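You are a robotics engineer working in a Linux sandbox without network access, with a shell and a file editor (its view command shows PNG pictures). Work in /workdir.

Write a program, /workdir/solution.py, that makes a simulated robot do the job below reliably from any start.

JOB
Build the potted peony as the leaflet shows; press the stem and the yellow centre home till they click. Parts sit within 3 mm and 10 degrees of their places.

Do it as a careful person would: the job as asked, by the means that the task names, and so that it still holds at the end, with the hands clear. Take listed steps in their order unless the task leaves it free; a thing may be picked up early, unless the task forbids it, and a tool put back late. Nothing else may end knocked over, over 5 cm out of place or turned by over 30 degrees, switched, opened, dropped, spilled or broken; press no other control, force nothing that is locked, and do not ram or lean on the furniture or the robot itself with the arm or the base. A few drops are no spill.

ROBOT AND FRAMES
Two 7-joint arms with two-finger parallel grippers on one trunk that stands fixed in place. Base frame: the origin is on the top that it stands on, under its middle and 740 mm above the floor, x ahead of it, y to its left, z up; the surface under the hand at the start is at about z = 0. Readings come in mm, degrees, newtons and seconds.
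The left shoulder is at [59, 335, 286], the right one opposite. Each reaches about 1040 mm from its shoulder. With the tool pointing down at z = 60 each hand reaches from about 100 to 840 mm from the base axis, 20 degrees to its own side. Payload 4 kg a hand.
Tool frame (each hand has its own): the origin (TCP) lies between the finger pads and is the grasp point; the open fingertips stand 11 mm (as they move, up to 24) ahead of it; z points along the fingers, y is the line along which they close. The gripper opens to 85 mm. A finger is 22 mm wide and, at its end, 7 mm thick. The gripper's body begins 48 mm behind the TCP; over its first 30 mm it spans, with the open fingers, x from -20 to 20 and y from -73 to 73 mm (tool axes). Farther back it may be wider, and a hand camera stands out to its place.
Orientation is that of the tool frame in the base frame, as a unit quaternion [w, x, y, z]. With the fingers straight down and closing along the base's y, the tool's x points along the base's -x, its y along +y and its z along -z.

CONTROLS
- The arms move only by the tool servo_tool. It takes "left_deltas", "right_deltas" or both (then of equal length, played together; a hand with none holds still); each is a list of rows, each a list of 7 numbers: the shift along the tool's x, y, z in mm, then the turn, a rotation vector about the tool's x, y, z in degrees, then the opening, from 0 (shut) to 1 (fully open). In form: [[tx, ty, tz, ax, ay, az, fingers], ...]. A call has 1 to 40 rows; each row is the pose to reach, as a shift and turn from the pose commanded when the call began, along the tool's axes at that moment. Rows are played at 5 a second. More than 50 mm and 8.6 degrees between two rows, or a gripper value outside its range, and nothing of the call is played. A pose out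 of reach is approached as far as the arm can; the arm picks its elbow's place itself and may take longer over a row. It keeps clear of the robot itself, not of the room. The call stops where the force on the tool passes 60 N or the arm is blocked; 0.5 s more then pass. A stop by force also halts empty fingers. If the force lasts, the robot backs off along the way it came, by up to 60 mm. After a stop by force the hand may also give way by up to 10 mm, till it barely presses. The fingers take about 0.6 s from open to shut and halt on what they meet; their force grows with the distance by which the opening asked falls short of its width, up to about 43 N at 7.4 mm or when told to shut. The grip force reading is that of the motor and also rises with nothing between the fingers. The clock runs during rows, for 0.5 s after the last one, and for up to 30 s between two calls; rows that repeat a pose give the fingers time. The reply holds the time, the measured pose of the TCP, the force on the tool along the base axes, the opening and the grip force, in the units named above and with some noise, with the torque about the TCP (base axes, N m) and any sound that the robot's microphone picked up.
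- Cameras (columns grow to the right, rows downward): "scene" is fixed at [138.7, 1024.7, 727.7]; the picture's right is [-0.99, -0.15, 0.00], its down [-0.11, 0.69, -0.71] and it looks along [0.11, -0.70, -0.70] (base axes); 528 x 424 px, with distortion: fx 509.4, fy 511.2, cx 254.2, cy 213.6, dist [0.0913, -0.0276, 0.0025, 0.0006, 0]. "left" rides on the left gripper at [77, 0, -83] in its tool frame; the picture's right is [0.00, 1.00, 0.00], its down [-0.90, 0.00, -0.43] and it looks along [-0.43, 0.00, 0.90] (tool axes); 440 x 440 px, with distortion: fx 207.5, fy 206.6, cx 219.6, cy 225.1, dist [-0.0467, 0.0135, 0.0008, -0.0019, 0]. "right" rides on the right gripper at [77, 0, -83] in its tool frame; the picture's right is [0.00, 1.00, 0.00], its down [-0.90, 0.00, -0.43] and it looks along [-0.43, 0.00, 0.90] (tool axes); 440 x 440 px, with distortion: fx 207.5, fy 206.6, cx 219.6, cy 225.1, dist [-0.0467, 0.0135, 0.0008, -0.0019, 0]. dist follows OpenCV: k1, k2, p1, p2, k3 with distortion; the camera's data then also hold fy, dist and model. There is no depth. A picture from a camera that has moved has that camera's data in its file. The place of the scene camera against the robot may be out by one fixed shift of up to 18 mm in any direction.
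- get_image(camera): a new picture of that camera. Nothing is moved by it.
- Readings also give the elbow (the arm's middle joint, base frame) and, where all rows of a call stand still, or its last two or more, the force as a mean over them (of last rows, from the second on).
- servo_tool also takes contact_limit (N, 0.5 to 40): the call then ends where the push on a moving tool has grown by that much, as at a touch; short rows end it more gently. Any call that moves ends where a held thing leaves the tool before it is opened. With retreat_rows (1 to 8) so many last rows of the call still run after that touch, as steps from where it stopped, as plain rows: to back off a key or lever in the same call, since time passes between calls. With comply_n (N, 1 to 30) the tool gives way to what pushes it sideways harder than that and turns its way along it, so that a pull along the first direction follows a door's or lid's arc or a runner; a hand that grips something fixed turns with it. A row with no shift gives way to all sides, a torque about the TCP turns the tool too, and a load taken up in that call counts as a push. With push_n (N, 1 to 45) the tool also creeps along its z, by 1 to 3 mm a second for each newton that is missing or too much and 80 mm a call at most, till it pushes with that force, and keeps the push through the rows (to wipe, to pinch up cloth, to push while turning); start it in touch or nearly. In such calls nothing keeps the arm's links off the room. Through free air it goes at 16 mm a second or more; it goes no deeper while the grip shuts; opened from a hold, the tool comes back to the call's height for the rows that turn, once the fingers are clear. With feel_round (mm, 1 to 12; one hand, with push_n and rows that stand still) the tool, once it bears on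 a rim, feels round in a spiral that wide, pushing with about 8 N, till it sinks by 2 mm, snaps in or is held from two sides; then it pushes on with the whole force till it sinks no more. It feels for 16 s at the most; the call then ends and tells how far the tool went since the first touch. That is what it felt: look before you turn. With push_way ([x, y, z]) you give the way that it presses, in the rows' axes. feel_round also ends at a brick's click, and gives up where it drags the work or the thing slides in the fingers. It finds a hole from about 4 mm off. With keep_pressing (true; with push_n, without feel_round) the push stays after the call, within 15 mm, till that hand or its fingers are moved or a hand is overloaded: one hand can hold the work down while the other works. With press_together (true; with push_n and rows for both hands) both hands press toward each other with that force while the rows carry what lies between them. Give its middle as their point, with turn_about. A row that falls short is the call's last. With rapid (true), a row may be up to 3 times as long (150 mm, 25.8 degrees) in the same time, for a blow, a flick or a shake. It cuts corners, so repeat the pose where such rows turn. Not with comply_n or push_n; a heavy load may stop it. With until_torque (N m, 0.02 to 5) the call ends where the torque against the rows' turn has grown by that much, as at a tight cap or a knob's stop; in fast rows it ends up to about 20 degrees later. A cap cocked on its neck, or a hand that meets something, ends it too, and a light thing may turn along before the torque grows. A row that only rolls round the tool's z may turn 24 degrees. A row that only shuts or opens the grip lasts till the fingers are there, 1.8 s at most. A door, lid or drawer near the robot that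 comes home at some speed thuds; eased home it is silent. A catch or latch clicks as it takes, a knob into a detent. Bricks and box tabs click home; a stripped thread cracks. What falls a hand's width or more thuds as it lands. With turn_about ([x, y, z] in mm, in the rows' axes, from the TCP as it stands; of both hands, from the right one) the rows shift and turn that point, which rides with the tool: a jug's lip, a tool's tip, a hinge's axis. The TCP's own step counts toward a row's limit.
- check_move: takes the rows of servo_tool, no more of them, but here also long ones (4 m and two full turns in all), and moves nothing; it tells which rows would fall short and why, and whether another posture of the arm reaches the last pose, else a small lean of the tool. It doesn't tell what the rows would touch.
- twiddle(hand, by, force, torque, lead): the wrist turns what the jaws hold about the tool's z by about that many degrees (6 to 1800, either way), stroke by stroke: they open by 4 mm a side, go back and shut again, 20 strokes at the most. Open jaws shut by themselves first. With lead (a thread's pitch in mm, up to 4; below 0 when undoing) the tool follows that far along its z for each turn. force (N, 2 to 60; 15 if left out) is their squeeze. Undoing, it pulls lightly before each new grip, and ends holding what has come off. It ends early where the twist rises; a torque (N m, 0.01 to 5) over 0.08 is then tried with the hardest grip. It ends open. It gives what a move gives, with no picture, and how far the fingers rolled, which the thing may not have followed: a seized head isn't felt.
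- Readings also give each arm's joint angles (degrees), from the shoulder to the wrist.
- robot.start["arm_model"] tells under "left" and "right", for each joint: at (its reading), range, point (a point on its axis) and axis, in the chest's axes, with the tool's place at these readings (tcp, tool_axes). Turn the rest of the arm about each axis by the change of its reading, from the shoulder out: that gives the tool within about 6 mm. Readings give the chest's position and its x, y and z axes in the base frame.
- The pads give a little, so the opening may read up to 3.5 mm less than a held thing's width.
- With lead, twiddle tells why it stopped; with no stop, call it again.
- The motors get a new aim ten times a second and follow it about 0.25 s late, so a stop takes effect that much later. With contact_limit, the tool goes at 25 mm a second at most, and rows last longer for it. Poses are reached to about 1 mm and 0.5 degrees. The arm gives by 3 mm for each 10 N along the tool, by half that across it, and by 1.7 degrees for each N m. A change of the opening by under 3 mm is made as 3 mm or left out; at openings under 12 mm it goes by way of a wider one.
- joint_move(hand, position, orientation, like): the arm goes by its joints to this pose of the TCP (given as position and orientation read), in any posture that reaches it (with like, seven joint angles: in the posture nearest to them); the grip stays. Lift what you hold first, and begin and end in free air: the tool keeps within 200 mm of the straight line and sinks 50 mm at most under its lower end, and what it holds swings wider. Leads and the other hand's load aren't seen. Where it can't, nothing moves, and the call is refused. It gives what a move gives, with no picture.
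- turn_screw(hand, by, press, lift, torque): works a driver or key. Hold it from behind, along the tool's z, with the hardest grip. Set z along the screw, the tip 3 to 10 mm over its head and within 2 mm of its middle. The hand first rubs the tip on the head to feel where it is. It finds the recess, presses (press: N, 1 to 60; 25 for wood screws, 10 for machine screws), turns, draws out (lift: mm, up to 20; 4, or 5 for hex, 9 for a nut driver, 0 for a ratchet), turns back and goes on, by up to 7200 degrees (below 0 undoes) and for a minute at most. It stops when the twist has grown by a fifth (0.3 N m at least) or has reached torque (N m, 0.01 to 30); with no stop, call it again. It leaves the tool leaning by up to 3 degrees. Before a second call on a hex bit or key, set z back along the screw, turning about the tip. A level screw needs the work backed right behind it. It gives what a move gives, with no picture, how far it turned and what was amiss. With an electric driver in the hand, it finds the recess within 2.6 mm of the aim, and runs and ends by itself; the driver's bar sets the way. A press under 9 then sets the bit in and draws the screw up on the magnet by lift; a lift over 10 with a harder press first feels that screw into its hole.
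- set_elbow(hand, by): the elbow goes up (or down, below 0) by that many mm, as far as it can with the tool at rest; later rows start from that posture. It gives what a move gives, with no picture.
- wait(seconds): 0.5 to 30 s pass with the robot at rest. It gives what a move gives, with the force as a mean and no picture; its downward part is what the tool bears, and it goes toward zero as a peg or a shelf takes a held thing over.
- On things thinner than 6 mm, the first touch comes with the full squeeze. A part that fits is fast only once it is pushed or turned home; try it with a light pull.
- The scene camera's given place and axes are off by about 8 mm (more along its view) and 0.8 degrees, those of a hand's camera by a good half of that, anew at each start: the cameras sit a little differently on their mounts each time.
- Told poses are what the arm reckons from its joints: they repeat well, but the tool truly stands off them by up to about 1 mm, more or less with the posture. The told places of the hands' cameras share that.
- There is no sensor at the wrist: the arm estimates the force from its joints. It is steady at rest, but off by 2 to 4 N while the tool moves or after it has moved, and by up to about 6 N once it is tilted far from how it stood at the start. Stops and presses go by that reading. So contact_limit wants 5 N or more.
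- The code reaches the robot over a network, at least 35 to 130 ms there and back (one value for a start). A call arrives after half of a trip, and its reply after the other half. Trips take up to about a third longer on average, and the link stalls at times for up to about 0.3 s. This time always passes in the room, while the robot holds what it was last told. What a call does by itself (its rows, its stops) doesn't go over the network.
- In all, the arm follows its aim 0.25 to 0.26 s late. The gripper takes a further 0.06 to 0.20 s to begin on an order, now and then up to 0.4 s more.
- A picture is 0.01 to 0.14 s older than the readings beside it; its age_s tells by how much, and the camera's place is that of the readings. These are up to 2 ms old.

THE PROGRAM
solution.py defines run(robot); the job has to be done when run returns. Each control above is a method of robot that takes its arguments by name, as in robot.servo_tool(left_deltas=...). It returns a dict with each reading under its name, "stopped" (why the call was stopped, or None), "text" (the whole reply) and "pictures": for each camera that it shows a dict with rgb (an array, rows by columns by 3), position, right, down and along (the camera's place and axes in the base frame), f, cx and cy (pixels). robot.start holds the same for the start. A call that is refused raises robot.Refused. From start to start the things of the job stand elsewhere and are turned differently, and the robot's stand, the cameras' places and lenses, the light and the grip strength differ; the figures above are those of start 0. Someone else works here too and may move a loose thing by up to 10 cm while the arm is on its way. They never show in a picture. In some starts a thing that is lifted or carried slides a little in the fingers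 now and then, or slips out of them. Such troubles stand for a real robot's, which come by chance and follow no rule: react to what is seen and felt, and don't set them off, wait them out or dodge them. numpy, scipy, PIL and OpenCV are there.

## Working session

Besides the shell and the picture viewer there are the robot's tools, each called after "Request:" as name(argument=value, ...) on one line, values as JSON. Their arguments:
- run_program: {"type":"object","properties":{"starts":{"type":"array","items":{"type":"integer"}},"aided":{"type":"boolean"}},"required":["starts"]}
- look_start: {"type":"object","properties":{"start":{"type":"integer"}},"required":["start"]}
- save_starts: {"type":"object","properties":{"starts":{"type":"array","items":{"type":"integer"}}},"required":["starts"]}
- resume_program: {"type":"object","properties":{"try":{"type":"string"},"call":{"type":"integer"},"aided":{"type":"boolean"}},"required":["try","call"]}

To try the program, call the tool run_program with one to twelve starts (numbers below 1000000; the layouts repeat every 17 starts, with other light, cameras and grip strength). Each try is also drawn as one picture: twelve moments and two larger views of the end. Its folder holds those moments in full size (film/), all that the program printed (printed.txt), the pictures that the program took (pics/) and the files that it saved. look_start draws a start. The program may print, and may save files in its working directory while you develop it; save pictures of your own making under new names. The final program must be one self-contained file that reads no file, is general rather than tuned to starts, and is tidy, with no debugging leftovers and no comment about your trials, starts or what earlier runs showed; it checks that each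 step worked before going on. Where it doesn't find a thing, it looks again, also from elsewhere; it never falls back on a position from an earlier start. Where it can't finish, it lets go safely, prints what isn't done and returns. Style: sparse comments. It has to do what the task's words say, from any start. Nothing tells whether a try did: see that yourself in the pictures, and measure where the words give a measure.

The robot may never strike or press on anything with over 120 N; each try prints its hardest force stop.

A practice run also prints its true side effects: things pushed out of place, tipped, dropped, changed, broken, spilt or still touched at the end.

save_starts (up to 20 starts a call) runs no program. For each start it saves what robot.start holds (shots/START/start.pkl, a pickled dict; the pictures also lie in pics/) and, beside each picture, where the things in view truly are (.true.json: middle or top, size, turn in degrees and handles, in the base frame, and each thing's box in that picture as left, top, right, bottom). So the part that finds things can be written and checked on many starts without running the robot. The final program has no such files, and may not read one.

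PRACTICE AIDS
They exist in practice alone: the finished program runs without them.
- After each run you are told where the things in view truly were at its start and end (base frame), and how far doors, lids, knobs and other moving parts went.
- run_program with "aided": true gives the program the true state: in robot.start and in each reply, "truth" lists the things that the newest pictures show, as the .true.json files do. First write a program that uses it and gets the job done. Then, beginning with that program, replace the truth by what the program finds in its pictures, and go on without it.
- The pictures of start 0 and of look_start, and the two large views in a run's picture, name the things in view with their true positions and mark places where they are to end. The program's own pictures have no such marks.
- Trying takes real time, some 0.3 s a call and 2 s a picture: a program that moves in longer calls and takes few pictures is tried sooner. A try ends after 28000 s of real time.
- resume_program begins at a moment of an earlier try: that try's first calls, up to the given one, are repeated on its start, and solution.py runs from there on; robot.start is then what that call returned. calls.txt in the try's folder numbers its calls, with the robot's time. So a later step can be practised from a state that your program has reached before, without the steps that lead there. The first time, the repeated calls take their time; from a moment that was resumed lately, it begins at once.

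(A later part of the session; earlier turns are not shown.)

```bash
cd /workdir && cat src/e_job.py
```

```text
def grasp_pose(thing, place, heading, tilt):
    _, height, behind, opening = thing.grasp
    R = tool(heading, tilt)
    return at(place, height) - behind * level(heading) - R @ [11, 0, finger_tip(opening)], R


def rescue_pose(rest, heading, tilt):
    """The grip on a fallen thing; a ring that is too wide for the jaws is taken near its rim."""
    _, along, width = min(rest.thing.rests, key=lambda way: abs(way[0] - rest.slant))
    R, spanned = tool(heading, tilt), min(width, 77)
    spot = rest.located(along * UP) - np.sqrt(width ** 2 - spanned ** 2) / 2 * level(heading)
    corner = [np.clip(tilt / 3, -11, 11), 0, finger_tip(spanned - 4)]
    return at(spot, max(spot[2] - 8, 2)) - R @ corner, R


class Table:
    """The arm, its camera and what is known of the table."""

    def __init__(self, robot):
        self.robot, self.arm, self.camera = robot, Arm(robot, 'left'), Camera()
        self.places, self.background = {}, {}
        self.leaflets, self.clutter, self.spots, self.failed = [], [], [], []
        self.planted, self.built = False, []

    @property
    def seat(self):
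        return COLLAR + sum(part.hub for part in self.built)

    @property
    def loose(self):
        return [part for part in PARTS if part not in self.built]

    def look(self):
        picture = self.robot.get_image(camera='left')['pictures']['left']
        return View(self.camera, picture, self.arm.p, self.arm.R, self.arm.opening)

    def obstacles(self, *without):
        """Everything that the hand has to keep off; things, 'plant' and 'surroundings' may be left out."""
        rows = self.leaflets + [[*place, *thing.size] for thing, place in self.places.items() if thing not in without]
        rows += [] if 'surroundings' in without else ROBOT + self.clutter
        holder = POT if self.planted else BLOCK
        if holder in self.places and STEM not in without:
            rows.append([*self.places[holder], 10, TIP if self.planted else 201])
        foot = COLLAR
        for part in self.built if 'plant' not in without else ():
            rows.append([*self.places[POT], part.size[0], foot + part.size[1]])
            foot += part.hub
        return np.array(rows, float).reshape(-1, 4)

    def merit(self, poses, obstacles, opening):
        """How much room the poses leave, to the obstacles and in the joints; those that failed count less."""
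        room = min(self.arm.posture(p, R)[1] for p, R in poses)
        clear = min(self.arm.clearance(p, R, obstacles, opening) for p, R in poses)
        p, R = poses[0]
        failures = sum(np.linalg.norm(p - q) < 25 and np.trace(R.T @ S) > 2.85 for q, S in self.failed)
        return min(room, 20) + 4 * min(room, 4) + min(clear, 30) + 3 * min(clear, 8) - 15 * failures

    def choose(self, poses, obstacles, opening, preferred):
        """The best heading for poses given as a function of it."""
        azimuth = bearing(poses(0)[0][0] - self.arm.shoulder)
        return max(azimuth + np.arange(-320, -35, 8), key=lambda heading: self.merit(
            poses(heading), obstacles, opening) - abs(wrap(heading - azimuth - preferred)) / 30)

    def look_from(self, p, R):
        """Takes a picture from this pose, or from higher up where something is in the way."""
        obstacles = self.obstacles()
        self.arm.travel(self.arm.freed(p, R, obstacles), R, obstacles)
        return self.look()

    def look_at(self, target, heading, tilt=10., back=55., above=175.):
        R = tool(heading, tilt)
        return self.look_from(target - back * level(heading) + above * UP - R @ CAMERA_AT, R)

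    def azimuth(self, place):
        return bearing(at(place, 0) - self.arm.shoulder)

    def rise(self, z=335.):
        if self.arm.p[2] < z:
            self.arm.move(at(self.arm.p, z))

    def survey(self, stations):
        self.rise()
        views = []
        for x, y, z, heading in stations:
            self.arm.travel(np.array([x, y, z]) - tool(heading) @ CAMERA_AT, tool(heading), self.obstacles())
            views.append(self.look())
        return views

    def update(self, views, middle=TABLE_MIDDLE, half=TABLE_HALF):
        """Notes where the things that are still to be used show in the views; returns those."""
        things = self.loose + ([] if self.planted else [POT, BLOCK])
        taken = [[*self.places[t], t.size[0] + 8] for t in (POT, BLOCK) if t not in things and t in self.places]
        found = find_things(views, things, middle, half, taken)
        self.places.update(found)
        return found

    def search(self, thing):
        """Looks all over the table for an upright thing whose place isn't known."""
        for stations in SURVEYS:
            if thing not in self.places:
                self.update(self.survey(stations))
        if thing not in self.places:
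            raise Trouble(f'the {thing.name} is not to be seen')
        return self.places[thing]

    def examine(self, thing, place):
        """Looks at a place from three sides; returns how the thing lies there, or None."""
        self.places.pop(thing, None)
        views = [self.look_at(at(place, 10), self.azimuth(place) + turned, 10, 95, 120 + thing.size[0])
                 for turned in (-280, -180, -80)]
        return find_rest(views, thing, place, self.obstacles('surroundings', thing))

    def trace(self, thing):
        """Looks all over the table for a thing that may have fallen; returns how it lies, or None."""
        lost = self.places.pop(thing, self.arm.p)
        for stations in SURVEYS:
            views = self.survey(stations)
            self.update(views)
            places = [self.places.pop(thing)] if thing in self.places else []
            strays = find_strays(views, thing, self.obstacles('surroundings', thing), self.background[thing.colour])
            for place in places + sorted(strays, key=lambda place: apart(place, lost))[:3]:
                rest = self.examine(thing, place)
                if rest:
                    return rest
        return None

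    def prepare(self):
        """Parks the other arm, maps the table and calibrates the camera."""
        right = Arm(self.robot, 'right')
        right.move(at(right.p, max(right.p[2], 380)))
        right.travel(*right.pose([330, -55, 380, -60, 0]), np.empty((0, 4)))
        views = self.survey(SURVEYS[0])
        self.camera.balance(views)
        self.update(views)
        groups = []
        for thing, place in self.places.items():
            hub = at(place, thing.hub)
            holes = [(view, *find_hole(view, hub, 16)) for view in steepest(views, hub)[:3] if thing.hub]
            groups.append([(view, hole) for view, hole, contrast in holes if contrast > .3])
        self.camera.calibrate(groups)
        self.update(views)
        self.leaflets = find_leaflets(views)
        if not self.leaflets or len(self.places) < len(PARTS) + 2:
            more = self.survey(SURVEYS[1])
            views += more
            self.update(views)
            self.leaflets = self.leaflets or find_leaflets(more)
        self.search(POT)
        self.spots = list(self.places.values())
        self.arm.wall = min([row[0] + 177 for row in self.leaflets], default=max(x for x, _ in self.spots) + 130)
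        self.clutter = find_clutter(views, self.obstacles('surroundings').tolist() + ROBOT)
        self.background = {part.colour: colour_map(views, part.colour, self.obstacles('surroundings')) for part in PARTS[::4]}
        self.sight_socket()

    def sight_socket(self):
        sightings = []
        for turned, tilt, back in ((-280, 0, 0), (-280, 25, 110), (-180, 0, 0), (-180, 25, 95), (-80, 25, 110), (-80, 0, 0)):
            socket = at(self.search(POT), POT.hub)
            view = self.look_at(socket, self.azimuth(socket) + turned, tilt, back, 170 - back / 3)
            hole, contrast = find_hole(view, socket, 15)
            if contrast > .5:
                sightings.append((view, hole))
            else:
                self.update([view], socket, 140)
                self.camera.calibrate([sightings])
                sightings = []
        self.camera.calibrate([sightings])
        if sightings:
            self.places[POT] = find_hole(*sightings[-1], 8)[0][:2]


class Builder(Table):
    """The steps of the job."""

    def __init__(self, robot):
        super().__init__(robot)
        self.carried = None     # the thing in the fingers, the pose it was taken at, and its bulk
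        self.dropped = False

    def holding(self, width):
        if self.arm.opening < width - 4:
            raise Trouble('it has left the fingers')

    def unshifted(self, hold):
        self.holding(hold.width)
        if abs(self.arm.opening - hold.width) > 1.7:
            raise Trouble(f'the {hold.thing.name} has turned in the fingers')

    def let_go(self):
        """Sets down what is held where it was taken from, and takes the hand up."""
        arm, carried, self.carried = self.arm, self.carried, None
        try:
            if carried:
                thing, p, R, load = carried
                self.dropped = self.dropped or arm.opening < 5
                if arm.opening > 5:
                    arm.travel(p + 45 * UP, R, self.obstacles(thing), load)
                    arm.feel(p - 5 * UP, R)
                    self.dropped = self.dropped or arm.opening < 5 or arm.p[2] > p[2] + 8
        except Trouble:
            self.dropped = True
        arm.grip(max(arm.asked, arm.opening + 8, 22))
        arm.play(arm.line(arm.p + 40 * UP, None, 12))

    def persist(self, step, *things):
        for _ in range(10):
            try:
                return step(*things)
            except Trouble as trouble:
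                print('Again:', trouble)
                self.let_go()
        raise Unfinished('a step keeps failing')

    def grip_fallen(self, rest):
        """Grips a fallen thing and lifts it; returns the tilt at which it is nearest to upright, and its points."""
        arm, thing = self.arm, rest.thing
        opening = min(min(thing.rests, key=lambda way: abs(way[0] - rest.slant))[2] + 22, 85)
        obstacles = self.obstacles(thing)
        if rest.slant > 135:
            ways = [(heading, tilt, -np.sign(tilt)) for heading in range(0, 360, 10) for tilt in (48, -60)]
        else:
            ways = [(rest.toward + 90 - 90 * sense, -sense * lean, sense) for sense in (1, -1) for lean in (55, 45, 35, 20, 0)]
        ways = [(heading, tilt, np.clip(tilt + sense * rest.slant, -75, 48)) for heading, tilt, sense in ways if tilt < 50]
        heading, tilt, righted = max(ways, key=lambda way: self.merit([rescue_pose(rest, *way[:2])], obstacles, opening)
                                     + 1.5 * abs(way[2] - way[1]) + (30 if thing is STEM and way[2] > 0 else 0))
        p, R = rescue_pose(rest, heading, tilt)
        self.failed.append((p, R))
        arm.grip(opening)
        arm.travel(p + 40 * UP, R, obstacles)
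        arm.settle(p + 35 * UP, R)
        arm.feel(p, R)
        arm.grip(0)
        if arm.opening < 5:
            raise Trouble(f'the {thing.name} is not between the fingers')
        points = (rest.located(np.vstack([body for _, body in solids(thing)])) - arm.p) @ R
        self.carried = thing, arm.p, R, np.c_[points[::4], np.ones(len(points[::4]))]
        arm.move(arm.p + 30 * UP, R, step=12)
        return righted, points

    def set_down(self, thing, tilt, points):
        """Puts the held thing on a free spot with the hand at that tilt; returns the spot."""
        arm, obstacles = self.arm, self.obstacles(thing)

        def pose(spot, heading):
            R = tool(heading, tilt)
            return at(spot - (R @ points.mean(axis=0))[:2], -(points @ R[2]).min()), R

        def space(spot):
            return min(np.hypot(*(obstacles[:, :2] - spot).T) - obstacles[:, 2])

        spots = np.unique([np.round((a + b) / 80) * 40 for a in self.spots for b in self.spots], axis=0)
        spots = [spot for spot in spots if space(spot) > thing.size[0] + 15] or [max(spots, key=space)]
        ways = [(spot, self.choose(lambda h: [pose(spot, h)], obstacles, 85, -150)) for spot in spots]
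        spot, heading = max(ways, key=lambda way: self.merit([pose(*way)], obstacles, 85)
                            + min(space(way[0]) - thing.size[0], 70) / 2)
        p, R = pose(spot, heading)
        p[2] += max(arm.lift_needed(p, R, obstacles[:0], margin=3), 0)
        arm.travel(p + 25 * UP, R, obstacles, self.carried[3])
        self.holding(9)
        arm.feel(p - UP, R, force=5)
        self.carried = None
        arm.grip(arm.opening + 10)
        arm.move(arm.p - (25 + min(thing.size[0], 45)) * R[:, 2], step=8)
        arm.move(arm.p + 50 * UP)
        return spot

    def stand_up(self, thing):
        """Finds a part that has fallen and turns it upright."""
        rest = self.trace(thing)
        for _ in range(4):
            if rest is None:
                raise Trouble(f'the {thing.name} is not to be seen')
            if abs(rest.slant) < 25:
                self.places[thing], self.dropped = rest.place, False
                return
            rest = self.examine(thing, self.set_down(thing, *self.grip_fallen(rest))) or self.trace(thing)
        raise Trouble(f'the {thing.name} does not stay upright')

    def take_stem(self):
        """Draws the stem from its holder; returns its foot in the tool frame."""
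        arm = self.arm
        place = self.search(BLOCK)
        arm.grip(30)
        heading = self.choose(lambda h: [(at(place, STEM_GRIP), tool(h))] + [
            (at(place, 255) + side * level(h + 90), tool(h)) for side in (-55, 55)], self.obstacles(STEM), 30, -100)
        R, views = tool(heading), []
        for side in (-55, 55):
            arm.travel(at(place, 255) + side * level(heading + 90), R, self.obstacles())
            arm.right_elbow()
            views.append(self.look())
        spot = find_stem(views, place, np.arange(120, 190, 5.), 25)
        if spot is None:
            del self.places[BLOCK]
            self.dropped = apart(self.update(views, place, 140).get(BLOCK, place + 99), place) < 10
            raise Trouble('the stem is not where it was')
        self.places[BLOCK] = spot
        arm.move(at(spot, 240), R)
        arm.settle(at(spot, 235), R)
        if arm.feel(at(spot, STEM_GRIP), R, step=5):
            raise Trouble('the fingers met the stem')
        arm.grip(0)
        if not 5 < arm.opening < 11:
            raise Trouble('the stem is not between the fingers')
        self.carried = STEM, arm.p, R, [[0, 0, z, 12] for z in (40, 80, 120, 160)]
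        arm.move(arm.p + 55 * UP, R, step=12)
        return np.array([0, 0, STEM_HANG])

    def take_fallen_stem(self):
        """Takes the stem from the table by its top; returns its foot in the tool frame."""
        rest = self.trace(STEM)
        if rest is None:
            self.dropped = False
            raise Trouble('the stem does not lie on the table')
        tilt, points = self.grip_fallen(rest)
        if abs(tilt - tilt_of(self.arm.R)) < rest.slant - 1:
            self.set_down(STEM, tilt_of(self.arm.R), points)
            raise Trouble('the stem lay awkwardly')
        return points[:24].mean(axis=0) * [1, 0, 1], tilt

    def aim_stem(self, socket, heading):
        """Looks at the socket from both sides; returns it, and where the stem's foot shows in the tool frame."""
        arm, R, load = self.arm, tool(heading), self.carried[3]
        holes = []
        for side in (-85, 85):
            p = at(socket, 290) + side * level(heading + 90)
            obstacles = self.obstacles(STEM)
            arm.travel(arm.freed(p, R, obstacles, load), R, obstacles, load)
            self.holding(STEM.width)
            view = self.look()
            holes.append(find_axis(view, POT, socket, 12))
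        if any(hole is None for hole in holes) or apart(*holes) > 2.5:
            self.update([view], socket, 150)
            return None, None
        return np.mean(holes, axis=0), stem_foot(view)

    def plant(self):
        """Puts the stem into the socket and presses it home."""
        arm = self.arm
        foot, tilt = self.take_fallen_stem() if self.dropped else (self.take_stem(), 0)
        for shift in (0, 0, 3, -3, 6, -6):
            place = self.places[POT]
            heading = self.choose(lambda h: [(at(place, 222), tool(h, tilt))] + [
                (at(place, 290) + side * level(h + 90), tool(h)) for side in (-85, 85)], self.obstacles(STEM), 10, -100)
            socket, seen = self.aim_stem(at(place, POT.hub), heading)
            if socket is None:
                continue
            if not self.dropped and seen is not None and abs(seen[0] - foot[0]) > 3:
                foot, tilt = seen * [1, 0, 1], np.degrees(np.arctan2(seen[0], seen[2]))
            self.places[POT] = socket[:2]
            R = tool(heading, tilt)
            over = socket + shift * level(heading) - R @ foot
            arm.move(at(arm.p, max(arm.p[2], over[2] + 30)), R)
            arm.move(over + 18 * UP, R)
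            arm.settle(over + 12 * UP, R)
            arm.heard = ''
            arm.feel(over - 40 * UP, R, force=7)
            if arm.p[2] < over[2] - 16 and arm.press(44):
                self.planted, self.carried, self.dropped = True, None, False
                arm.grip(30)
                arm.play(arm.line(arm.p - 70 * R[:, 2], R, 30))
                return
            arm.move(at(arm.p, over[2] + 25), R, step=10)
        raise Trouble('the stem does not go home')

    def pick(self, thing):
        """Takes an upright part from the table; returns its hold."""
        arm, usual, opening = self.arm, thing.grasp[0], thing.grasp[3]
        place, obstacles = self.places[thing], self.obstacles(thing)
        ways = [(self.choose(lambda h: [grasp_pose(thing, place, h, tilt)], obstacles, opening, -120), tilt)
                for tilt in ([usual, 45] if thing.size[0] < 30 else [usual])]
        heading, tilt = max(ways, key=lambda way: self.merit([grasp_pose(thing, place, *way)], obstacles, opening)
                            + 25 * (way[1] == usual))
        arm.grip(opening)
        above = self.look_at(at(place, thing.hub), heading)
        arm.right_elbow()
        del self.places[thing]
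        if apart(self.update([above], place, 130).get(thing, place + 99), place) > 12:
            raise Trouble(f'the {thing.name} is not where it was')
        first = find_axis(above, thing, self.places[thing], 10)
        if first is None:
            self.dropped = True
            raise Trouble(f'the {thing.name} does not stand upright')
        lift = (thing.size[1] - thing.grasp[1] + 12) * UP
        self.failed.append(grasp_pose(thing, first, heading, tilt))
        p, R = grasp_pose(thing, first, heading, usual)
        arm.travel(p + lift if tilt == usual else arm.freed(p + lift, R, self.obstacles(thing)), R, self.obstacles(thing))
        near = self.look()
        second = find_axis(near, thing, first, 5)
        if second is None or apart(first, second) > 3:
            raise Trouble(f'the {thing.name} has moved or does not stand upright')
        if thing.hub:
            self.camera.calibrate([[(above, first), (near, second)]])
        spots = [find_axis(above, thing, first, 3), find_axis(near, thing, second, 3)]
        place = self.places[thing] = np.mean([spot for spot in spots if spot is not None] or [second], axis=0)[:2]
        p, R = grasp_pose(thing, place, heading, tilt)
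        if tilt != usual:
            arm.travel(p + lift, R, self.obstacles(thing))
        arm.settle(p + lift, R)
        arm.feel(p, R)
        if arm.p[2] > p[2] + 4:
            raise Trouble(f'the fingers met the {thing.name}')
        arm.grip(0)
        if abs(arm.opening - thing.width) > (3 if thing.width < 30 else 7):
            raise Trouble(f'the {thing.name} is not between the fingers')
        self.failed.pop()
        hold = Hold(self.look(), thing, at(place, 0))
        self.carried = thing, arm.p, R, hold.load
        arm.move(arm.p + 35 * UP, R, step=12)
        self.holding(hold.width)
        return hold

    def thread_pose(self, hold, heading, z, ahead=0., side=0.):
        """The pose that holds the part upright with its foot on the stem's axis at height z."""
        R = tool(heading, hold.tilt + np.clip(hold.slide[3], -3, 9))
        return at(self.places[POT], z) + ahead * level(heading) + side * level(heading + 90) - R @ hold.foot, R

    def aim(self, hold):
        """Carries the part to the plant and measures the stem and the part's seat in the fingers."""
        arm = self.arm
        for attempt in range(4):
            heading = self.choose(lambda h: [self.thread_pose(hold, h, z, 0, side) for z, side in
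                                             ((self.seat, 0), (275, -70), (275, 70))],
                                  self.obstacles(hold.thing, POT, STEM, 'plant'), hold.width, -110 - 25 * attempt)
            views = []
            for side in sorted((-70, 70), key=lambda side: apart(self.thread_pose(hold, heading, 0, 0, side)[0], arm.p)):
                arm.travel(*self.thread_pose(hold, heading, 282, 0, side), self.obstacles(hold.thing), hold.load)
                self.unshifted(hold)
                views.append(self.look())
            heights = np.linspace(max(self.seat + 4, 210), 245, 8)
            for reach in (12, 115):
                axis = find_stem(views, self.places[POT], heights, reach)
                if axis is not None:
                    moved, self.places[POT] = apart(axis, self.places[POT]), axis
                    if moved < 12:
                        hold.follow(views)
                        return heading
                    break
        raise Trouble('the stem is not to be seen')

    def thread(self, hold):
        """Guides the part over the tip and down to its seat, and lets go; returns whether the seat was felt."""
        arm, thing = self.arm, hold.thing
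        heading = self.aim(hold)
        by_rim = thing.width > 30
        lowest = self.seat + (8 if by_rim else -3)
        arm.move(*self.thread_pose(hold, heading, TIP + 20))
        for ahead in [0] if by_rim else [0, 2.5, -2.5]:
            arm.move(*self.thread_pose(hold, heading, TIP + 12, ahead), step=8)
            self.unshifted(hold)
            hold.follow([self.look()])
            arm.settle(*self.thread_pose(hold, heading, TIP + 8, ahead))
            arm.heard = ''
            touched = arm.feel(*self.thread_pose(hold, heading, lowest, ahead), step=5)
            foot = (arm.p + arm.R @ hold.foot)[2]
            if foot < TIP - (5 if thing is CENTRE else 7):
                break
        else:
            arm.move(*self.thread_pose(hold, heading, TIP + 25), step=8)
            raise Trouble(f'the {thing.name} does not go over the tip')
        if touched and foot > self.seat + 12:
            touched = arm.feel(*self.thread_pose(hold, heading, lowest, ahead), step=5)
            foot = (arm.p + arm.R @ hold.foot)[2]
        self.carried, self.dropped = None, True
        arm.grip(arm.opening + 6)
        arm.move(arm.p + 18 * UP - 5 * level(heading), step=10)
        arm.move(arm.p - 60 * arm.R[:, 2])
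        self.rise(310)
        return touched and abs(foot - self.seat) < 3 and 'thud' not in arm.heard

    def stack_height(self):
        """Feels down along the stem for the top of what is on it."""
        arm = self.arm

        def pose(heading, z):
            R = tool(heading, 35)
            return at(self.places[POT], z) - R @ [11, 0, finger_tip(13)], R

        heading = self.choose(lambda h: [pose(h, self.seat), pose(h, TIP + 20)], self.obstacles(POT, STEM, 'plant'), 13, -110)
        arm.grip(13)
        arm.travel(*pose(heading, TIP + 25), self.obstacles())
        arm.settle(*pose(heading, TIP + 10))
        arm.feel(*pose(heading, self.seat - 3), step=5)
        height = arm.p[2] - pose(heading, 0)[0][2]
        arm.move(*pose(heading, TIP + 25))
        return height

    def is_mounted(self, thing):
        """Checks by eye or by touch whether the part is on the stem at its place."""
        axis, top = self.places[POT], self.seat + thing.hub
        if thing.colour == 'green':
            return abs(self.stack_height() - top) < 3
        for turned in (-110, -230):
            view = self.look_at(at(axis, top), self.azimuth(axis) + turned, 25, 105, 125)
            if thing is CENTRE:
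                if view.sample(view.colour('yellow'), at(axis, top + 26) + 6 * circle(12)).mean() > .6:
                    return True
            elif stack_top(view, axis, top + np.arange(-3, 3.1, .5)).max() > .4:
                return True
        return False

    def mount(self, thing):
        """Puts a part on the stem, wherever it is now."""
        near_stem = apart(self.arm.p, self.places[POT]) < 110
        if not (self.dropped and near_stem and self.is_mounted(thing)):
            if self.dropped or thing not in self.places:
                self.stand_up(thing)
            felt = self.thread(self.pick(thing))
            if not (felt and thing is not CENTRE or self.is_mounted(thing)):
                raise Trouble(f'the {thing.name} is not on its seat')
        self.places.pop(thing, None)
        self.built.append(thing)
        self.dropped = False

    def press_centre(self):
        """Presses the yellow centre home with the shut fingertips."""
        arm, axis = self.arm, self.places[POT]
        top = self.seat + CENTRE.size[1] + finger_tip(0)
        R = tool(self.choose(lambda h: [(at(axis, top), tool(h))], self.obstacles(POT, STEM, 'plant'), 0, -110))
        arm.grip(0)
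        arm.travel(at(axis, top + 30), R, self.obstacles())
        arm.settle(at(axis, top + 15), R)
        arm.feel(at(axis, top - 3), R, step=3)
        home = arm.press(46)
        arm.move(at(axis, top + 50), R)
        if not home:
            raise Trouble('the yellow centre has not clicked')

    def build(self):
        self.persist(self.prepare)
        self.persist(self.plant)
        for thing in PARTS:
            self.persist(self.mount, thing)
        if 'snap' not in self.arm.heard:
            self.persist(self.press_centre)


def run(robot):
    builder = Builder(robot)
    try:
        builder.build()
        print('The peony is built.')
    except (Trouble, Unfinished) as trouble:
        left = ([] if builder.planted else [STEM]) + builder.loose
        print(f'Not finished, as {trouble}. Not in place:', ', '.join(t.name for t in left) or 'the centre has not clicked')
    builder.arm.play(builder.arm.line(at(builder.arm.p, max(builder.arm.p[2], 380)), None, 30))
```

```bash
cd /workdir && cat src/c_eye.py src/d_find.py
```

```text
class Camera:
    """What holds for all pictures: the error of the camera's mount and the tint of the table."""

    def __init__(self):
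        self.error = np.zeros(6)
        self.tint = np.zeros(2)
        self.sightings = []

    def balance(self, views):
        grid = plane((300, 250), 0, (200, 450), 10)
        self.tint = np.median(np.vstack([v.sample(v.chroma, grid)[v.sees(grid)] for v in views]), axis=0)

    def calibrate(self, sightings):
        """Fits the mount to spots of known height; each entry lists (view, spot) for one of them."""
        self.sightings += [[(v.told, v.told_axes, v.axes @ (spot - v.origin), spot[2]) for v, spot in group]
                           for group in sightings if len(group) > 1]

        def misses(error):
            out, swing = [error / [4, 4, 5, .5, .5, .5]], Rotation.from_rotvec(error[3:], degrees=True).as_matrix()
            for group in self.sightings:
                origins = np.array([told + error[:3] @ axes for told, axes, _, _ in group])
                rays = np.array([local @ swing @ axes for _, axes, local, _ in group])
                rays *= (group[0][3] - origins[:, 2:]) / rays[:, 2:]
                spots, noise = origins + rays, .25 + np.linalg.norm(rays, axis=1) / 700
                out.append(((spots - np.average(spots, 0, noise ** -2))[:, :2] / noise[:, None]).ravel())
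            return np.concatenate(out)

        self.error = least_squares(misses, self.error, loss='soft_l1', f_scale=1.5).x


class View:
    """One picture of the hand camera."""

    def __init__(self, camera, picture, p, R, opening):
        self.camera, self.p, self.R, self.opening = camera, p, R, opening
        self.told = np.array(picture['position'], float)
        self.told_axes = np.array([picture[k] for k in ('right', 'down', 'along')], float)
        self.focal = np.array([picture['f'], picture['fy']])
        self.middle = np.array([picture['cx'], picture['cy']])
        self.dist = np.array(picture['dist'], float)
        rgb = picture['rgb'].astype(np.float32)
        self.grey = cv2.GaussianBlur(rgb.mean(axis=2), (0, 0), .6)
        logs = np.log(cv2.GaussianBlur(rgb, (0, 0), .8) + 4)
        self.chroma = logs[..., ::2] - logs[..., 1:2]
        self.rgb, self.colours = rgb, {}

    @property
    def origin(self):
        return self.told + self.camera.error[:3] @ self.told_axes

    @property
    def axes(self):
        return Rotation.from_rotvec(self.camera.error[3:], degrees=True).as_matrix() @ self.told_axes

    def distort(self, flat):
        k1, k2, p1, p2, k3 = self.dist
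        x, y = flat[..., 0], flat[..., 1]
        r = np.minimum(x * x + y * y, 3)
        gain = 1 + r * (k1 + r * (k2 + r * k3))
        return np.stack([x * gain + 2 * p1 * x * y + p2 * (r + 2 * x * x),
                         y * gain + 2 * p2 * x * y + p1 * (r + 2 * y * y)], -1)

    def project(self, points):
        local = (points - self.origin) @ self.axes.T
        return self.distort(local[..., :2] / np.maximum(local[..., 2:], 1)) * self.focal + self.middle

    def ray(self, pixels):
        flat = seen = (pixels - self.middle) / self.focal
        for _ in range(5):
            flat = flat + seen - self.distort(flat)
        return np.concatenate([flat, np.ones_like(flat[..., :1])], -1) @ self.axes

    def hit(self, pixels, z):
        ray = self.ray(pixels)
        return self.origin + ray * (z - self.origin[2]) / ray[..., 2:]

    def sees(self, points):
        """Whether the points lie in the picture and above the fingertips' row."""
        local = (points - self.origin) @ self.axes.T
        pixels = self.project(points)
        return ((local[..., 1] < .13 * local[..., 2]) & (local[..., 2] > 20) & (pixels[..., 1] > 1)
                & (pixels[..., 0] > 1) & (pixels[..., 0] < self.grey.shape[1] - 2))

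    def sample(self, image, points):
        pixels = self.project(points).astype(np.float32)
        rows = pixels.reshape(-1, pixels.shape[-2], 2)
        values = cv2.remap(image, rows, None, cv2.INTER_LINEAR, borderMode=cv2.BORDER_REPLICATE)
        return values.reshape(pixels.shape[:-1] + image.shape[2:])

    def colour(self, name):
        """How surely each pixel has that colour, from 0 to 1; or its redness or its strength of colour."""
        if not self.colours:
            red, blue = (self.chroma - self.camera.tint.astype(np.float32)).transpose(2, 0, 1)
            hue, strength = np.degrees(np.arctan2(blue, red)), np.hypot(red, blue)

            def within(low, high):
                return ramp(hue, low - 4, low + 4) * ramp(hue, high + 4, high - 4)

            glare = .7 * ramp(self.rgb[..., 0], 244, 252)
            self.colours = {'pink': np.maximum(within(4, 75) * ramp(red + blue, .06, .16), glare * (blue > -.08)),
                            'green': within(-160, -100) * ramp(-red - blue, .15, .45),
                            'yellow': within(-95, -70) * ramp(strength, .4, .8),
                            'clay': within(-44, -16) * ramp(strength, .2, .45),
                            'wood': within(-90, -48) * ramp(strength, .1, .22) * ramp(strength, .9, .7),
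                            'redness': red, 'strength': strength}
        return self.colours[name]


def mosaic(views, colour, grid):
    """The colour on a grid as the views agree on it, and where any of them sees the grid."""
    total, weight = 0., 0.
    for view in views:
        steep = (view.origin[2] - grid[..., 2]) / np.linalg.norm(grid - view.origin, axis=-1)
        share = view.sees(grid) * steep ** 8
        total, weight = total + share * view.sample(view.colour(colour), grid), weight + share
    return (total / (weight + 1e-9)).astype(np.float32), weight > 1e-4


def find_hole(view, guess, reach):
    """The middle of a hub's or the socket's top near a guess, and its contrast; None if there is none."""
    step = .5
    grid = plane(guess, guess[2], reach + 10, step)
    shade = np.log(view.sample(view.grey, grid) + 8)
    disc = plane((0, 0), 0, 8, step)
    r, angle = radii(8, step), np.arctan2(disc[..., 1], disc[..., 0])

    def mean(region):
        return cv2.filter2D(shade, -1, (region / region.sum()).astype(np.float32))

    sectors = np.sort([mean((r > 5.5) & (r < 7.6) & (np.cos(angle - a) > .9)) for a in np.arange(8) * np.pi / 4], axis=0)
    contrast = (sectors[:2].mean(axis=0) - mean(r < 3.2)) * (radii(reach + 10, step) < reach) * view.sees(grid)
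    best = np.unravel_index(contrast.argmax(), contrast.shape)
    if contrast[best] < .12:
        return None, 0.
    spot, ways, steps = grid[best], circle(32), np.arange(2, 11.5, .25)
    for _ in range(3):
        slope = np.gradient(view.sample(view.grey, spot + ways[:, None] * steps[:, None]), axis=1)
        rows, lengths = [], []
        for k, (radius, edge) in enumerate(((4.7, slope), (8.5, np.abs(slope)))):
            weight = np.maximum(edge, 0) ** 2 * np.exp(-((steps - radius) / 1.6) ** 4) + 1e-9
            trust = np.minimum(np.sqrt(weight.sum(axis=1) / np.median(weight.sum(axis=1))), 1)
            rows.append(np.c_[ways[:, :2], np.tile([k == 0, k == 1], (32, 1))] * trust[:, None])
            lengths.append(weight @ steps / weight.sum(axis=1) * trust)
        A, b = np.vstack(rows), np.concatenate(lengths)
        spot = spot + at(least_squares(lambda x: A @ x - b, [0, 0, 4.7, 8.5], loss='soft_l1', f_scale=.3).x, 0)
    return spot, float(contrast[best])


def likeness(views, thing, middle, half, step=2.5):
    """A grid, and at each of its points how much the views look like the thing standing there."""
    radius, z = thing.rim
    outer = radius * (1.3 if thing in PARTS[:3:2] else 1.1) + 4
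    grid = plane(middle, z, np.add(half, outer + 12), step)
    r = radii(outer + 12, step)
    colour, seen = mosaic(views, thing.colour, grid)

    def mean(image, low, high):
        kernel = ((r >= low) & (r <= high)).astype(np.float32)
        share = cv2.filter2D(seen.astype(np.float32), -1, kernel / kernel.sum())
        return cv2.filter2D(image * seen, -1, kernel / kernel.sum()) / np.maximum(share, .4)

    inner = .85 * radius
    score = mean(colour, min(14, inner - 12), inner) - mean(colour, outer, outer + 12)
    score = score - .8 * np.abs(mean(colour, inner, 2 * radius - inner) - .5)
    if thing is POT:
        score = (score + mean(mosaic(views, 'clay', grid)[0], 50, 54)) / 1.7
    if thing is BLOCK:
        score = .8 * score + .3 * mean(mosaic(views, 'green', grid)[0], 0, 8)
    if thing.redness:
        redness = np.maximum(mean(mosaic(views, 'redness', grid)[0], 14, 21), .22)
        score = score - 2.5 * np.maximum(np.abs(redness - thing.redness) - .04, 0)
    near = (np.abs(grid[..., :2] - middle[:2]) <= half).all(axis=-1)
    return grid, np.where(seen & near, score, -1)


def steepest(views, point):
    seeing = [v for v in views if v.sees(point[None])[0]]
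    return sorted(seeing, key=lambda v: apart(v.origin, point) / (v.origin[2] - point[2]))


def candidates(views, thing, middle, half, taken=()):
    """Places where the thing may stand, the likeliest first, each with its score."""
    grid, score = likeness(views, thing, middle, half)
    for x, y, radius in taken:
        score[np.hypot(grid[..., 0] - x, grid[..., 1] - y) < radius] = -1
    peaks = np.argwhere((score == ndimage.maximum_filter(score, 9)) & (score > .3))
    found = []
    for peak in sorted(map(tuple, peaks), key=lambda k: -score[k])[:5]:
        place, value = grid[peak], float(score[peak])
        if thing.hub:
            hole, contrast = find_hole(steepest(views, place)[0], at(place, thing.hub), 12)
            value += min(contrast, .5) - .5
            place = place if hole is None else hole
        found.append((value, place[:2]))
    return sorted(found, key=lambda c: -c[0])


def find_things(views, things, middle, half, taken=()):
    """The places of those things that show in the views."""
    places, taken = {}, list(taken)
    for group in ([t for t in things if t not in PARTS], [t for t in things if t in PARTS]):
        offers = [(value, place, t) for t in group for value, place in candidates(views, t, middle, half, taken)]
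        for value, place, thing in sorted(offers, key=lambda offer: -offer[0]):
            if value > .4 and thing not in places and all(apart(place, t) > t[2] for t in taken):
                places[thing] = place
                taken.append([*place, .8 * thing.size[0]])
    return places


def find_leaflets(views):
    """Obstacles for the leaflets: sheets that face the robot and lean back, found where the views agree on them."""
    ys, zs, feet = np.arange(-700, 900, 4.), np.arange(20, 200, 4.), np.arange(400, 660, 4.)
    shades = [np.log(v.grey + 8) for v in views]
    details = [cv2.GaussianBlur(s, (0, 0), 1) - cv2.GaussianBlur(s, (0, 0), 4) for s in shades]
    fits = []
    for foot in feet:
        sheet = np.stack(np.broadcast_arrays(foot + zs[:, None] / 2, ys[None], zs[:, None]), -1)
        seen = [(v.sample(d, sheet), v.sees(sheet)) for v, d in zip(views, details)]
        sums = sum((first & second) * np.array([a * b, (a * a + b * b) / 2, np.ones_like(a)])
                   for (a, first), (b, second) in zip(seen, seen[1:]))
        alike, total, shown = ndimage.uniform_filter1d(sums.mean(axis=1), 10)
        fits.append(alike / (total + 3e-4) - .3 * np.minimum(shown, 1))
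    fits = ndimage.uniform_filter1d(ndimage.maximum_filter1d(fits, 3, axis=0), 106, mode='constant')
    obstacles = []
    for _ in range(2):
        i, j = np.unravel_index(fits.argmax(), fits.shape)
        if fits[i, j] > .06:
            obstacles += [[feet[i] + 18 + back, ys[j] + side, 26, min(275, 2 * back + 30)]
                          for back in range(0, 170, 20) for side in np.linspace(-235, 195, 15)]
        fits[:, np.abs(ys - ys[j]) < 400] = -1
        fits[np.abs(feet - feet[i]) > 40] = -1
    return obstacles


def stem_likeness(view, spots, heights):
    """How much a green bar as wide as the stem shows above each spot."""
    out = spots - view.origin * [1, 1, 0]
    across = np.cross(UP, out) / np.linalg.norm(out, axis=-1, keepdims=True)
    points = spots[..., None, :] + heights[:, None] * UP
    middle, *sides = (view.sample(view.colour('green'), points + d * across[..., None, :]) for d in (0, -7.5, 7.5))
    return (view.sees(points) * (middle - .4 * sum(sides))).mean(axis=-1)


def find_stem(views, guess, heights, reach):
    """Where the upright stem stands at these heights, from views to both sides of it; None if it isn't seen."""
    grid = plane(guess, 0, reach, 1.5).reshape(-1, 1, 3)
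    scores = np.array([stem_likeness(view, grid, heights)[:, 0] for view in views])
    best = (scores.min(axis=0) + scores.mean(axis=0)).argmax()
    if scores[:, best].min() < .15 or scores[:, best].mean() < .35:
        return None
    spot, steps = grid[best, 0], np.arange(-8, 8.1, .25)
    for _ in range(2):
        normals, offsets = [], []
        for view in views:
            across = np.cross(UP, spot - view.origin) / apart(spot, view.origin)
            strip = view.sample(view.rgb, spot + heights[:, None, None] * UP + steps[:, None] * across)
            edges = np.linalg.norm(ndimage.gaussian_filter1d(strip, 2, axis=1, order=1), axis=2)
            edges = (edges / (edges.max(axis=1, keepdims=True) + 1)).mean(axis=0)
            pairs = (edges[:-32] * edges[32:]) ** 3
            normals.append(across[:2])
            offsets.append(pairs @ steps[16:-16] / (pairs.sum() + 1e-12))
        spot = spot + at(np.linalg.lstsq(np.array(normals), np.array(offsets), rcond=.05)[0], 0)
    return spot[:2]


def find_centre(view, guess):
    """The foot of the upright yellow centre, by matching its outline to the yellow blob near a guess."""
    foot = guess
    labels = ndimage.label(ndimage.binary_closing(view.colour('yellow') > .5, iterations=2))[0]
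    column, row = view.project(foot + 13 * UP).round().astype(int).clip(0, len(labels) - 1)
    if not labels[row, column]:
        return None
    pixels = np.argwhere(labels == labels[row, column])[:, None, ::-1] + .5 * circle(4)[:, :2]
    blob = cv2.moments(cv2.convexHull(pixels.reshape(-1, 2).astype(np.float32)))
    for _ in range(3):
        model = cv2.moments(cv2.convexHull(view.project(foot + solids(CENTRE)[0][1]).astype(np.float32)))
        if not .6 < blob['m00'] / model['m00'] < 1.35:
            return None
        seen, expected = (view.hit(np.array([m['m10'], m['m01']]) / m['m00'], foot[2] + 13) for m in (blob, model))
        foot = foot + seen - expected
    return foot


def find_axis(view, thing, guess, reach):
    """Where exactly an upright thing stands, or None."""
    if thing is CENTRE:
        return find_centre(view, at(guess, 0))
    hole, contrast = find_hole(view, at(guess, thing.hub), reach)
    return hole if contrast > .17 else None


def find_clutter(views, known):
    """Low obstacles for whatever else has a colour."""
    grid = plane(TABLE_MIDDLE, 25, np.add(TABLE_HALF, 100), 5)
    coloured = ndimage.binary_opening(mosaic(views, 'strength', grid)[0] > .2, iterations=2)
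    coloured = ndimage.binary_closing(coloured, iterations=3)[::5, ::5]
    return [[x, y, 22, 60] for x, y, _ in grid[::5, ::5][coloured] if all(apart((x, y), k) > k[2] + 40 for k in known)]


def fill(image, pixels, value):
    hull = cv2.convexHull((np.clip(pixels, -3000, 3000) * 16).astype(np.int32))
    cv2.fillConvexPoly(image, hull, value, cv2.LINE_AA, 4)


def unexplained(view, colour, known):
    """The pixels that no known thing covers, and how surely each of them has the colour."""
    free = np.full(view.grey.shape, 255, np.uint8)
    for x, y, radius, top in known:
        ring = at((x, y), 0) + (radius + 3) * circle(10)
        if ((ring - view.origin) @ view.axes[2]).min() > 20:
            fill(free, view.project(np.vstack([ring, ring + top * UP])), 0)
    free = (free > 128).astype(np.float32)
    return free, (free * view.colour(colour)).astype(np.float32)


def colour_map(views, colour, known):
    """Where on TABLE_GRID the colour shows apart from the known things."""
    total, weight = 0., 1e-3
    for view in views:
        share = view.sees(TABLE_GRID) * (view.origin[2] / np.linalg.norm(TABLE_GRID - view.origin, axis=-1)) ** 6
        free, shown = (view.sample(image, TABLE_GRID) for image in unexplained(view, colour, known))
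        total, weight = total + share * shown, weight + share * free
    return ndimage.binary_dilation(total / weight > .4)


def find_strays(views, thing, known, background):
    """Places of new patches of the thing's colour and about its size."""
    labels, count = ndimage.label(colour_map(views, thing.colour, known) & ~ndimage.binary_dilation(background, iterations=2))
    patches = [TABLE_GRID[labels == k + 1] for k in range(count)]
    usual = 2500 if thing is STEM else 2.5 * (thing.size[0] + 7) ** 2
    return [patch.mean(axis=0)[:2] for patch in patches if .25 < 9 * len(patch) / usual < 3]


class Rest(NamedTuple):
    """How a thing lies: the table point under its middle, and the bearing and slant of its axis."""
    thing: Thing
    place: np.ndarray
    toward: float
    slant: float

    def located(self, points):
        axes = turn('z', self.toward) @ turn('y', self.slant)
        lowest = min((body @ axes[2]).min() for _, body in solids(self.thing))
        return points @ axes.T + at(self.place - axes[:2, 2] * self.thing.size[1] / 2, -lowest)


def find_rest(views, thing, place, known):
    """How the thing lies near a place, by matching its shape to the views; None if it isn't there."""
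    bodies, windows = solids(thing), []
    for view in views:
        free, colour = unexplained(view, thing.colour, known)
        if thing.redness:
            colour = np.maximum(colour, ndimage.binary_fill_holes(colour > .5))
        near = np.zeros(free.shape, np.uint8)
        fill(near, view.project(np.vstack([at(place, z) + (thing.size[0] + 30) * circle(16) for z in (0, 30)])), 1)
        x, y, w, h = cv2.boundingRect(near)
        if w * h:
            rows, columns = np.mgrid[y:y + h, x:x + w]
            weight = (free * near)[y:y + h, x:x + w] * view.sees(view.hit(np.stack([columns, rows], -1), 0))
            windows.append((view, np.array([x, y]), colour[y:y + h, x:x + w], weight))
    whole = sum((weight * colour ** 2).sum() for _, _, colour, weight in windows)
    if whole < 100:
        return None

    def misfit(x, slant):
        rest, total = Rest(thing, x[:2], x[2], slant + x[3]), 0.
        placed = [(share, rest.located(points)) for share, points in bodies]
        for view, corner, colour, weight in windows:
            shape = np.zeros(colour.shape, np.uint8)
            for share, points in placed:
                fill(shape, view.project(points) - corner, 255 * share)
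            total += (weight * (shape / 255 - colour) ** 2).sum()
        return total / whole + (x[3] * thing.size[1] / 2500) ** 2

    def fitted(x, slant, steps):
        result = minimize(misfit, x, (slant,), method='Nelder-Mead',
                          options={'initial_simplex': x + np.eye(5, 4) * steps, 'xatol': .2, 'fatol': .001})
        return result.fun, slant, list(result.x)

    middle = np.mean([view.hit(corner + ndimage.center_of_mass(weight * colour)[::-1], 12)[:2]
                      for view, corner, colour, weight in windows if (weight * colour).sum() > 20], axis=0)
    fits = []
    for slant in [way[0] for way in thing.rests] + ([] if thing is STEM else [0]):
        starts = [np.r_[middle, toward, 0] for toward in range(0, 360, 10 if slant % 180 else 360)]
        fits += [fitted(x, slant, [6, 6, 10, 0]) for x in sorted(starts, key=lambda x: misfit(x, slant))[:6]]
    value, slant, x = min(fitted(np.array(x), slant, [3, 3, 4, 4]) for _, slant, x in sorted(fits)[:3])
    if value > .5:
        return None
    rest = Rest(thing, np.array(x[:2]), x[2], slant + x[3])
    if thing.name.endswith('leaf ring'):
        discs = [plane(rest.place, z, thing.size[0], 1) for z in (thing.rim[1] + 1, thing.hub - thing.rim[1] - 1)]
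        spreads = [np.std([view.sample(view.colour('green'), disc) for view in views], axis=0).mean() for disc in discs]
        rest = rest._replace(slant=180 * np.argmin(spreads))
    if rest.slant > 160 and thing.hub:
        holes = [find_hole(view, at(rest.place, thing.size[1]), 10) for view in views]
        rest = rest._replace(slant=180, place=np.mean([h[:2] for h, contrast in holes if contrast > .2] or [rest.place], axis=0))
    return rest


def surface(view, thing, foot, pixels):
    """For each pixel, the point of its ray that comes nearest to the upright part, and how near."""
    radius, z = thing.rim
    line = np.linspace(0, 1, 30)[:, None]
    if thing.redness:
        sheet = np.c_[9 + line * (thing.size[0] - 9), 2 + line ** 2 * (thing.size[1] - 3)]
    else:
        sheet = np.c_[line * thing.size[0], np.full(30, z)]
    hub = np.c_[np.full(30, 0 if thing.hub else 2), line * (thing.hub or thing.size[1])]
    depths = np.linalg.norm(foot - view.origin) + np.arange(-90, 80, 1.5)
    rays = view.ray(pixels)
    points = view.origin + depths[:, None] * (rays / np.linalg.norm(rays, axis=1, keepdims=True))[:, None]
    flat = np.stack([np.hypot(*(points - foot)[..., :2].T).T, (points - foot)[..., 2]], -1)
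    gaps = np.minimum(cKDTree(sheet).query(flat)[0] + .5, np.maximum(cKDTree(hub).query(flat)[0] - 9.5, 0) + 1
                      + cKDTree(hub).query(flat)[0] / 100)
    return points[np.arange(len(points)), gaps.argmin(axis=1)], gaps.min(axis=1)


def lookup(image, pixels):
    return cv2.remap(image, pixels.astype(np.float32), None, cv2.INTER_CUBIC, borderMode=cv2.BORDER_REPLICATE)


def nearest_edges(view, pixels, inward):
    """The pixels, shifted across the outline onto the sharpest change of colour."""
    steps = np.arange(-3, 3.1, .25)
    strips = lookup(cv2.GaussianBlur(view.rgb, (0, 0), .7), pixels[:, None] + steps[:, None] * inward[:, None])
    change = np.linalg.norm(ndimage.gaussian_filter1d(strips, 1.5, axis=1, order=1), axis=2) * np.exp(-(steps / 3) ** 4)
    weight = (change / (change.max(axis=1, keepdims=True) + 1e-6)) ** 4 + 1e-9
    return pixels + inward * (weight @ steps / weight.sum(axis=1))[:, None]


class Hold:
    """How a part sits in the fingers, followed by its outline from the picture taken at the grip."""

    def __init__(self, view, thing, foot):
        self.thing, self.slide, self.width = thing, np.zeros(5), view.opening
        self.tilt = tilt_of(view.R)
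        p, R, half = view.p, view.R, view.opening / 2
        self.start, self.upright = R.T @ (foot - p) * [1, 0, 1], R.T @ UP
        foot = p + R @ self.start
        self.middle = self.start + self.upright * thing.grasp[1]
        self.load = [[*self.start + R.T @ (14 * UP + max(thing.size[0] - 16, 0) * way), 16] for way in circle(12)]
        self.clear = np.ones_like(view.grey)
        for side in (-1, 1):
            for wide, tip in ((9, finger_tip(2 * half) + 1), (24, 3)):
                box = np.array([[x, side * (half + y), z] for x in (-12, 12) for y in (-1, wide) for z in (-30, tip)])
                cv2.fillConvexPoly(self.clear, cv2.convexHull(view.project(box @ R.T + p).round().astype(np.int32)), 0)
        self.clear = ndimage.minimum_filter(self.clear, 3)
        colour = cv2.GaussianBlur(view.colour(thing.colour), (0, 0), .8)
        slope = np.stack(np.gradient(colour)[::-1], -1)
        steep = np.linalg.norm(slope, axis=-1)
        rows, columns = np.nonzero((np.abs(colour - .5) < .7 * steep) & (steep > .09) & (self.clear > 0))
        inward = slope[rows, columns] / steep[rows, columns, None]
        pixels = nearest_edges(view, nearest_edges(view, np.c_[columns, rows], inward), inward)
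        points, gaps = surface(view, thing, foot, pixels)
        self.points, self.inward = (points[gaps < 4] - p) @ R, inward[gaps < 4]

    def moved(self, points, slide):
        """Slide: shift in the tool's axes, swing between the pads and spin round the hub."""
        swing = turn('y', slide[3]) @ Rotation.from_rotvec(self.upright * slide[4], degrees=True).as_matrix()
        return (points - self.middle) @ swing.T + self.middle + slide[:3]

    def pixels(self, view, slide):
        return view.project(self.moved(self.points, slide) @ view.R.T + view.p)

    def contrast(self, image, pixels, gap):
        inside, outside, clear = lookup(image, pixels + gap * self.inward * [[[1]], [[-1]], [[0]]])
        return (inside - outside) * lookup(self.clear, pixels[None])[0]

    def follow(self, views):
        """Updates the slide; returns how well the outline fits."""
        usual = np.array([2.5, 1, 2.5, 4, 7])

        def misfit(slide, blur):
            return np.sum((slide / usual) ** 2) / 250 - np.mean(
                [self.contrast(image, self.pixels(v, slide), 1.2 * blur).mean() for v, image in zip(views, images[blur])])

        images = {b: [cv2.GaussianBlur(v.colour(self.thing.colour), (0, 0), b) for v in views] for b in (1, 3)}
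        tries = []
        for first in [self.slide] + [[0, 0, 0, swing, spin] for swing in (-6, 6) for spin in (-14, 0, 14)]:
            for blur in (3, 1):
                result = minimize(misfit, first, (blur,), method='Powell',
                                  options={'xtol': .1, 'ftol': .01, 'direc': np.diag(usual) / 3})
                first = result.x
            tries.append(result)
        slide = min(tries, key=lambda result: result.fun).x
        for _ in range(3):
            pixels = [self.pixels(v, slide) for v in views]
            edges = [nearest_edges(v, px, self.inward) for v, px in zip(views, pixels)]
            trust = [ramp(self.contrast(image, px, 2.5), .2, .6) for image, px in zip(images[1], edges)]

            def misses(x):
                gaps = np.concatenate([t * (((self.pixels(v, x[:5]) - e) * self.inward).sum(axis=1) - x[5])
                                       for v, e, t in zip(views, edges, trust)])
                return np.r_[np.tanh(gaps / 1.2) * 1.2 / .4 / np.sqrt(8 * len(views)), x[:5] / usual, x[5] / .3]

            slide = least_squares(misses, np.r_[slide, 0]).x[:5]
        if misfit(slide, 1) < misfit(self.slide, 1) - .06:
            change = np.linalg.norm(self.moved(self.start, slide) - self.foot) + abs(slide[3] - self.slide[3]) / 4
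            self.slide = self.slide + ramp(change, 1, 3) * (slide - self.slide)
        return -misfit(self.slide, 1)

    @property
    def foot(self):
        return self.moved(self.start, self.slide)


def stack_top(view, axis, heights):
    """For each height, how clearly a hub's light top shows there over its darker side, round the stem."""
    toward = bearing(view.origin[:2] - axis)

    def shade(radius, rises, spread):
        ring = np.array([radius * level(toward + a) + rise * UP for a in np.linspace(-spread, spread, 7) for rise in rises])
        return np.log(view.sample(view.grey, at(axis, 0) + heights[:, None, None] * UP + ring) + 8).mean(axis=1)

    top = shade(6.4, [0], 100)
    return np.minimum(top - shade(8.5, [-3, -5], 45), 2 * (top - shade(4, [4, 7], 30)) + .1)


def stem_foot(view):
    """The foot of the held stem in the tool frame, from where its green ends."""
    swings = np.radians(np.arange(18, -25, -.1))
    arc = STEM_HANG * np.c_[np.sin(swings), 0 * swings, np.cos(swings)]
    sides = np.arange(-9, 9.1, .5)
    green = view.sample(view.colour('green'), (arc[:, None] + sides[:, None] * [0, 1, 0]) @ view.R.T + view.p)
    bare = np.nonzero(ndimage.uniform_filter1d(green, 5, axis=1)[:, 10:-10].max(axis=1) < .45)[0]
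    if not len(bare) or bare[-1] > len(swings) - 50:
        return None
    end = green[bare[-1]:bare[-1] + 40].sum(axis=0) ** 2
    return arc[bare[-1]] + [-1.2, end @ sides / end.sum(), 0]
```

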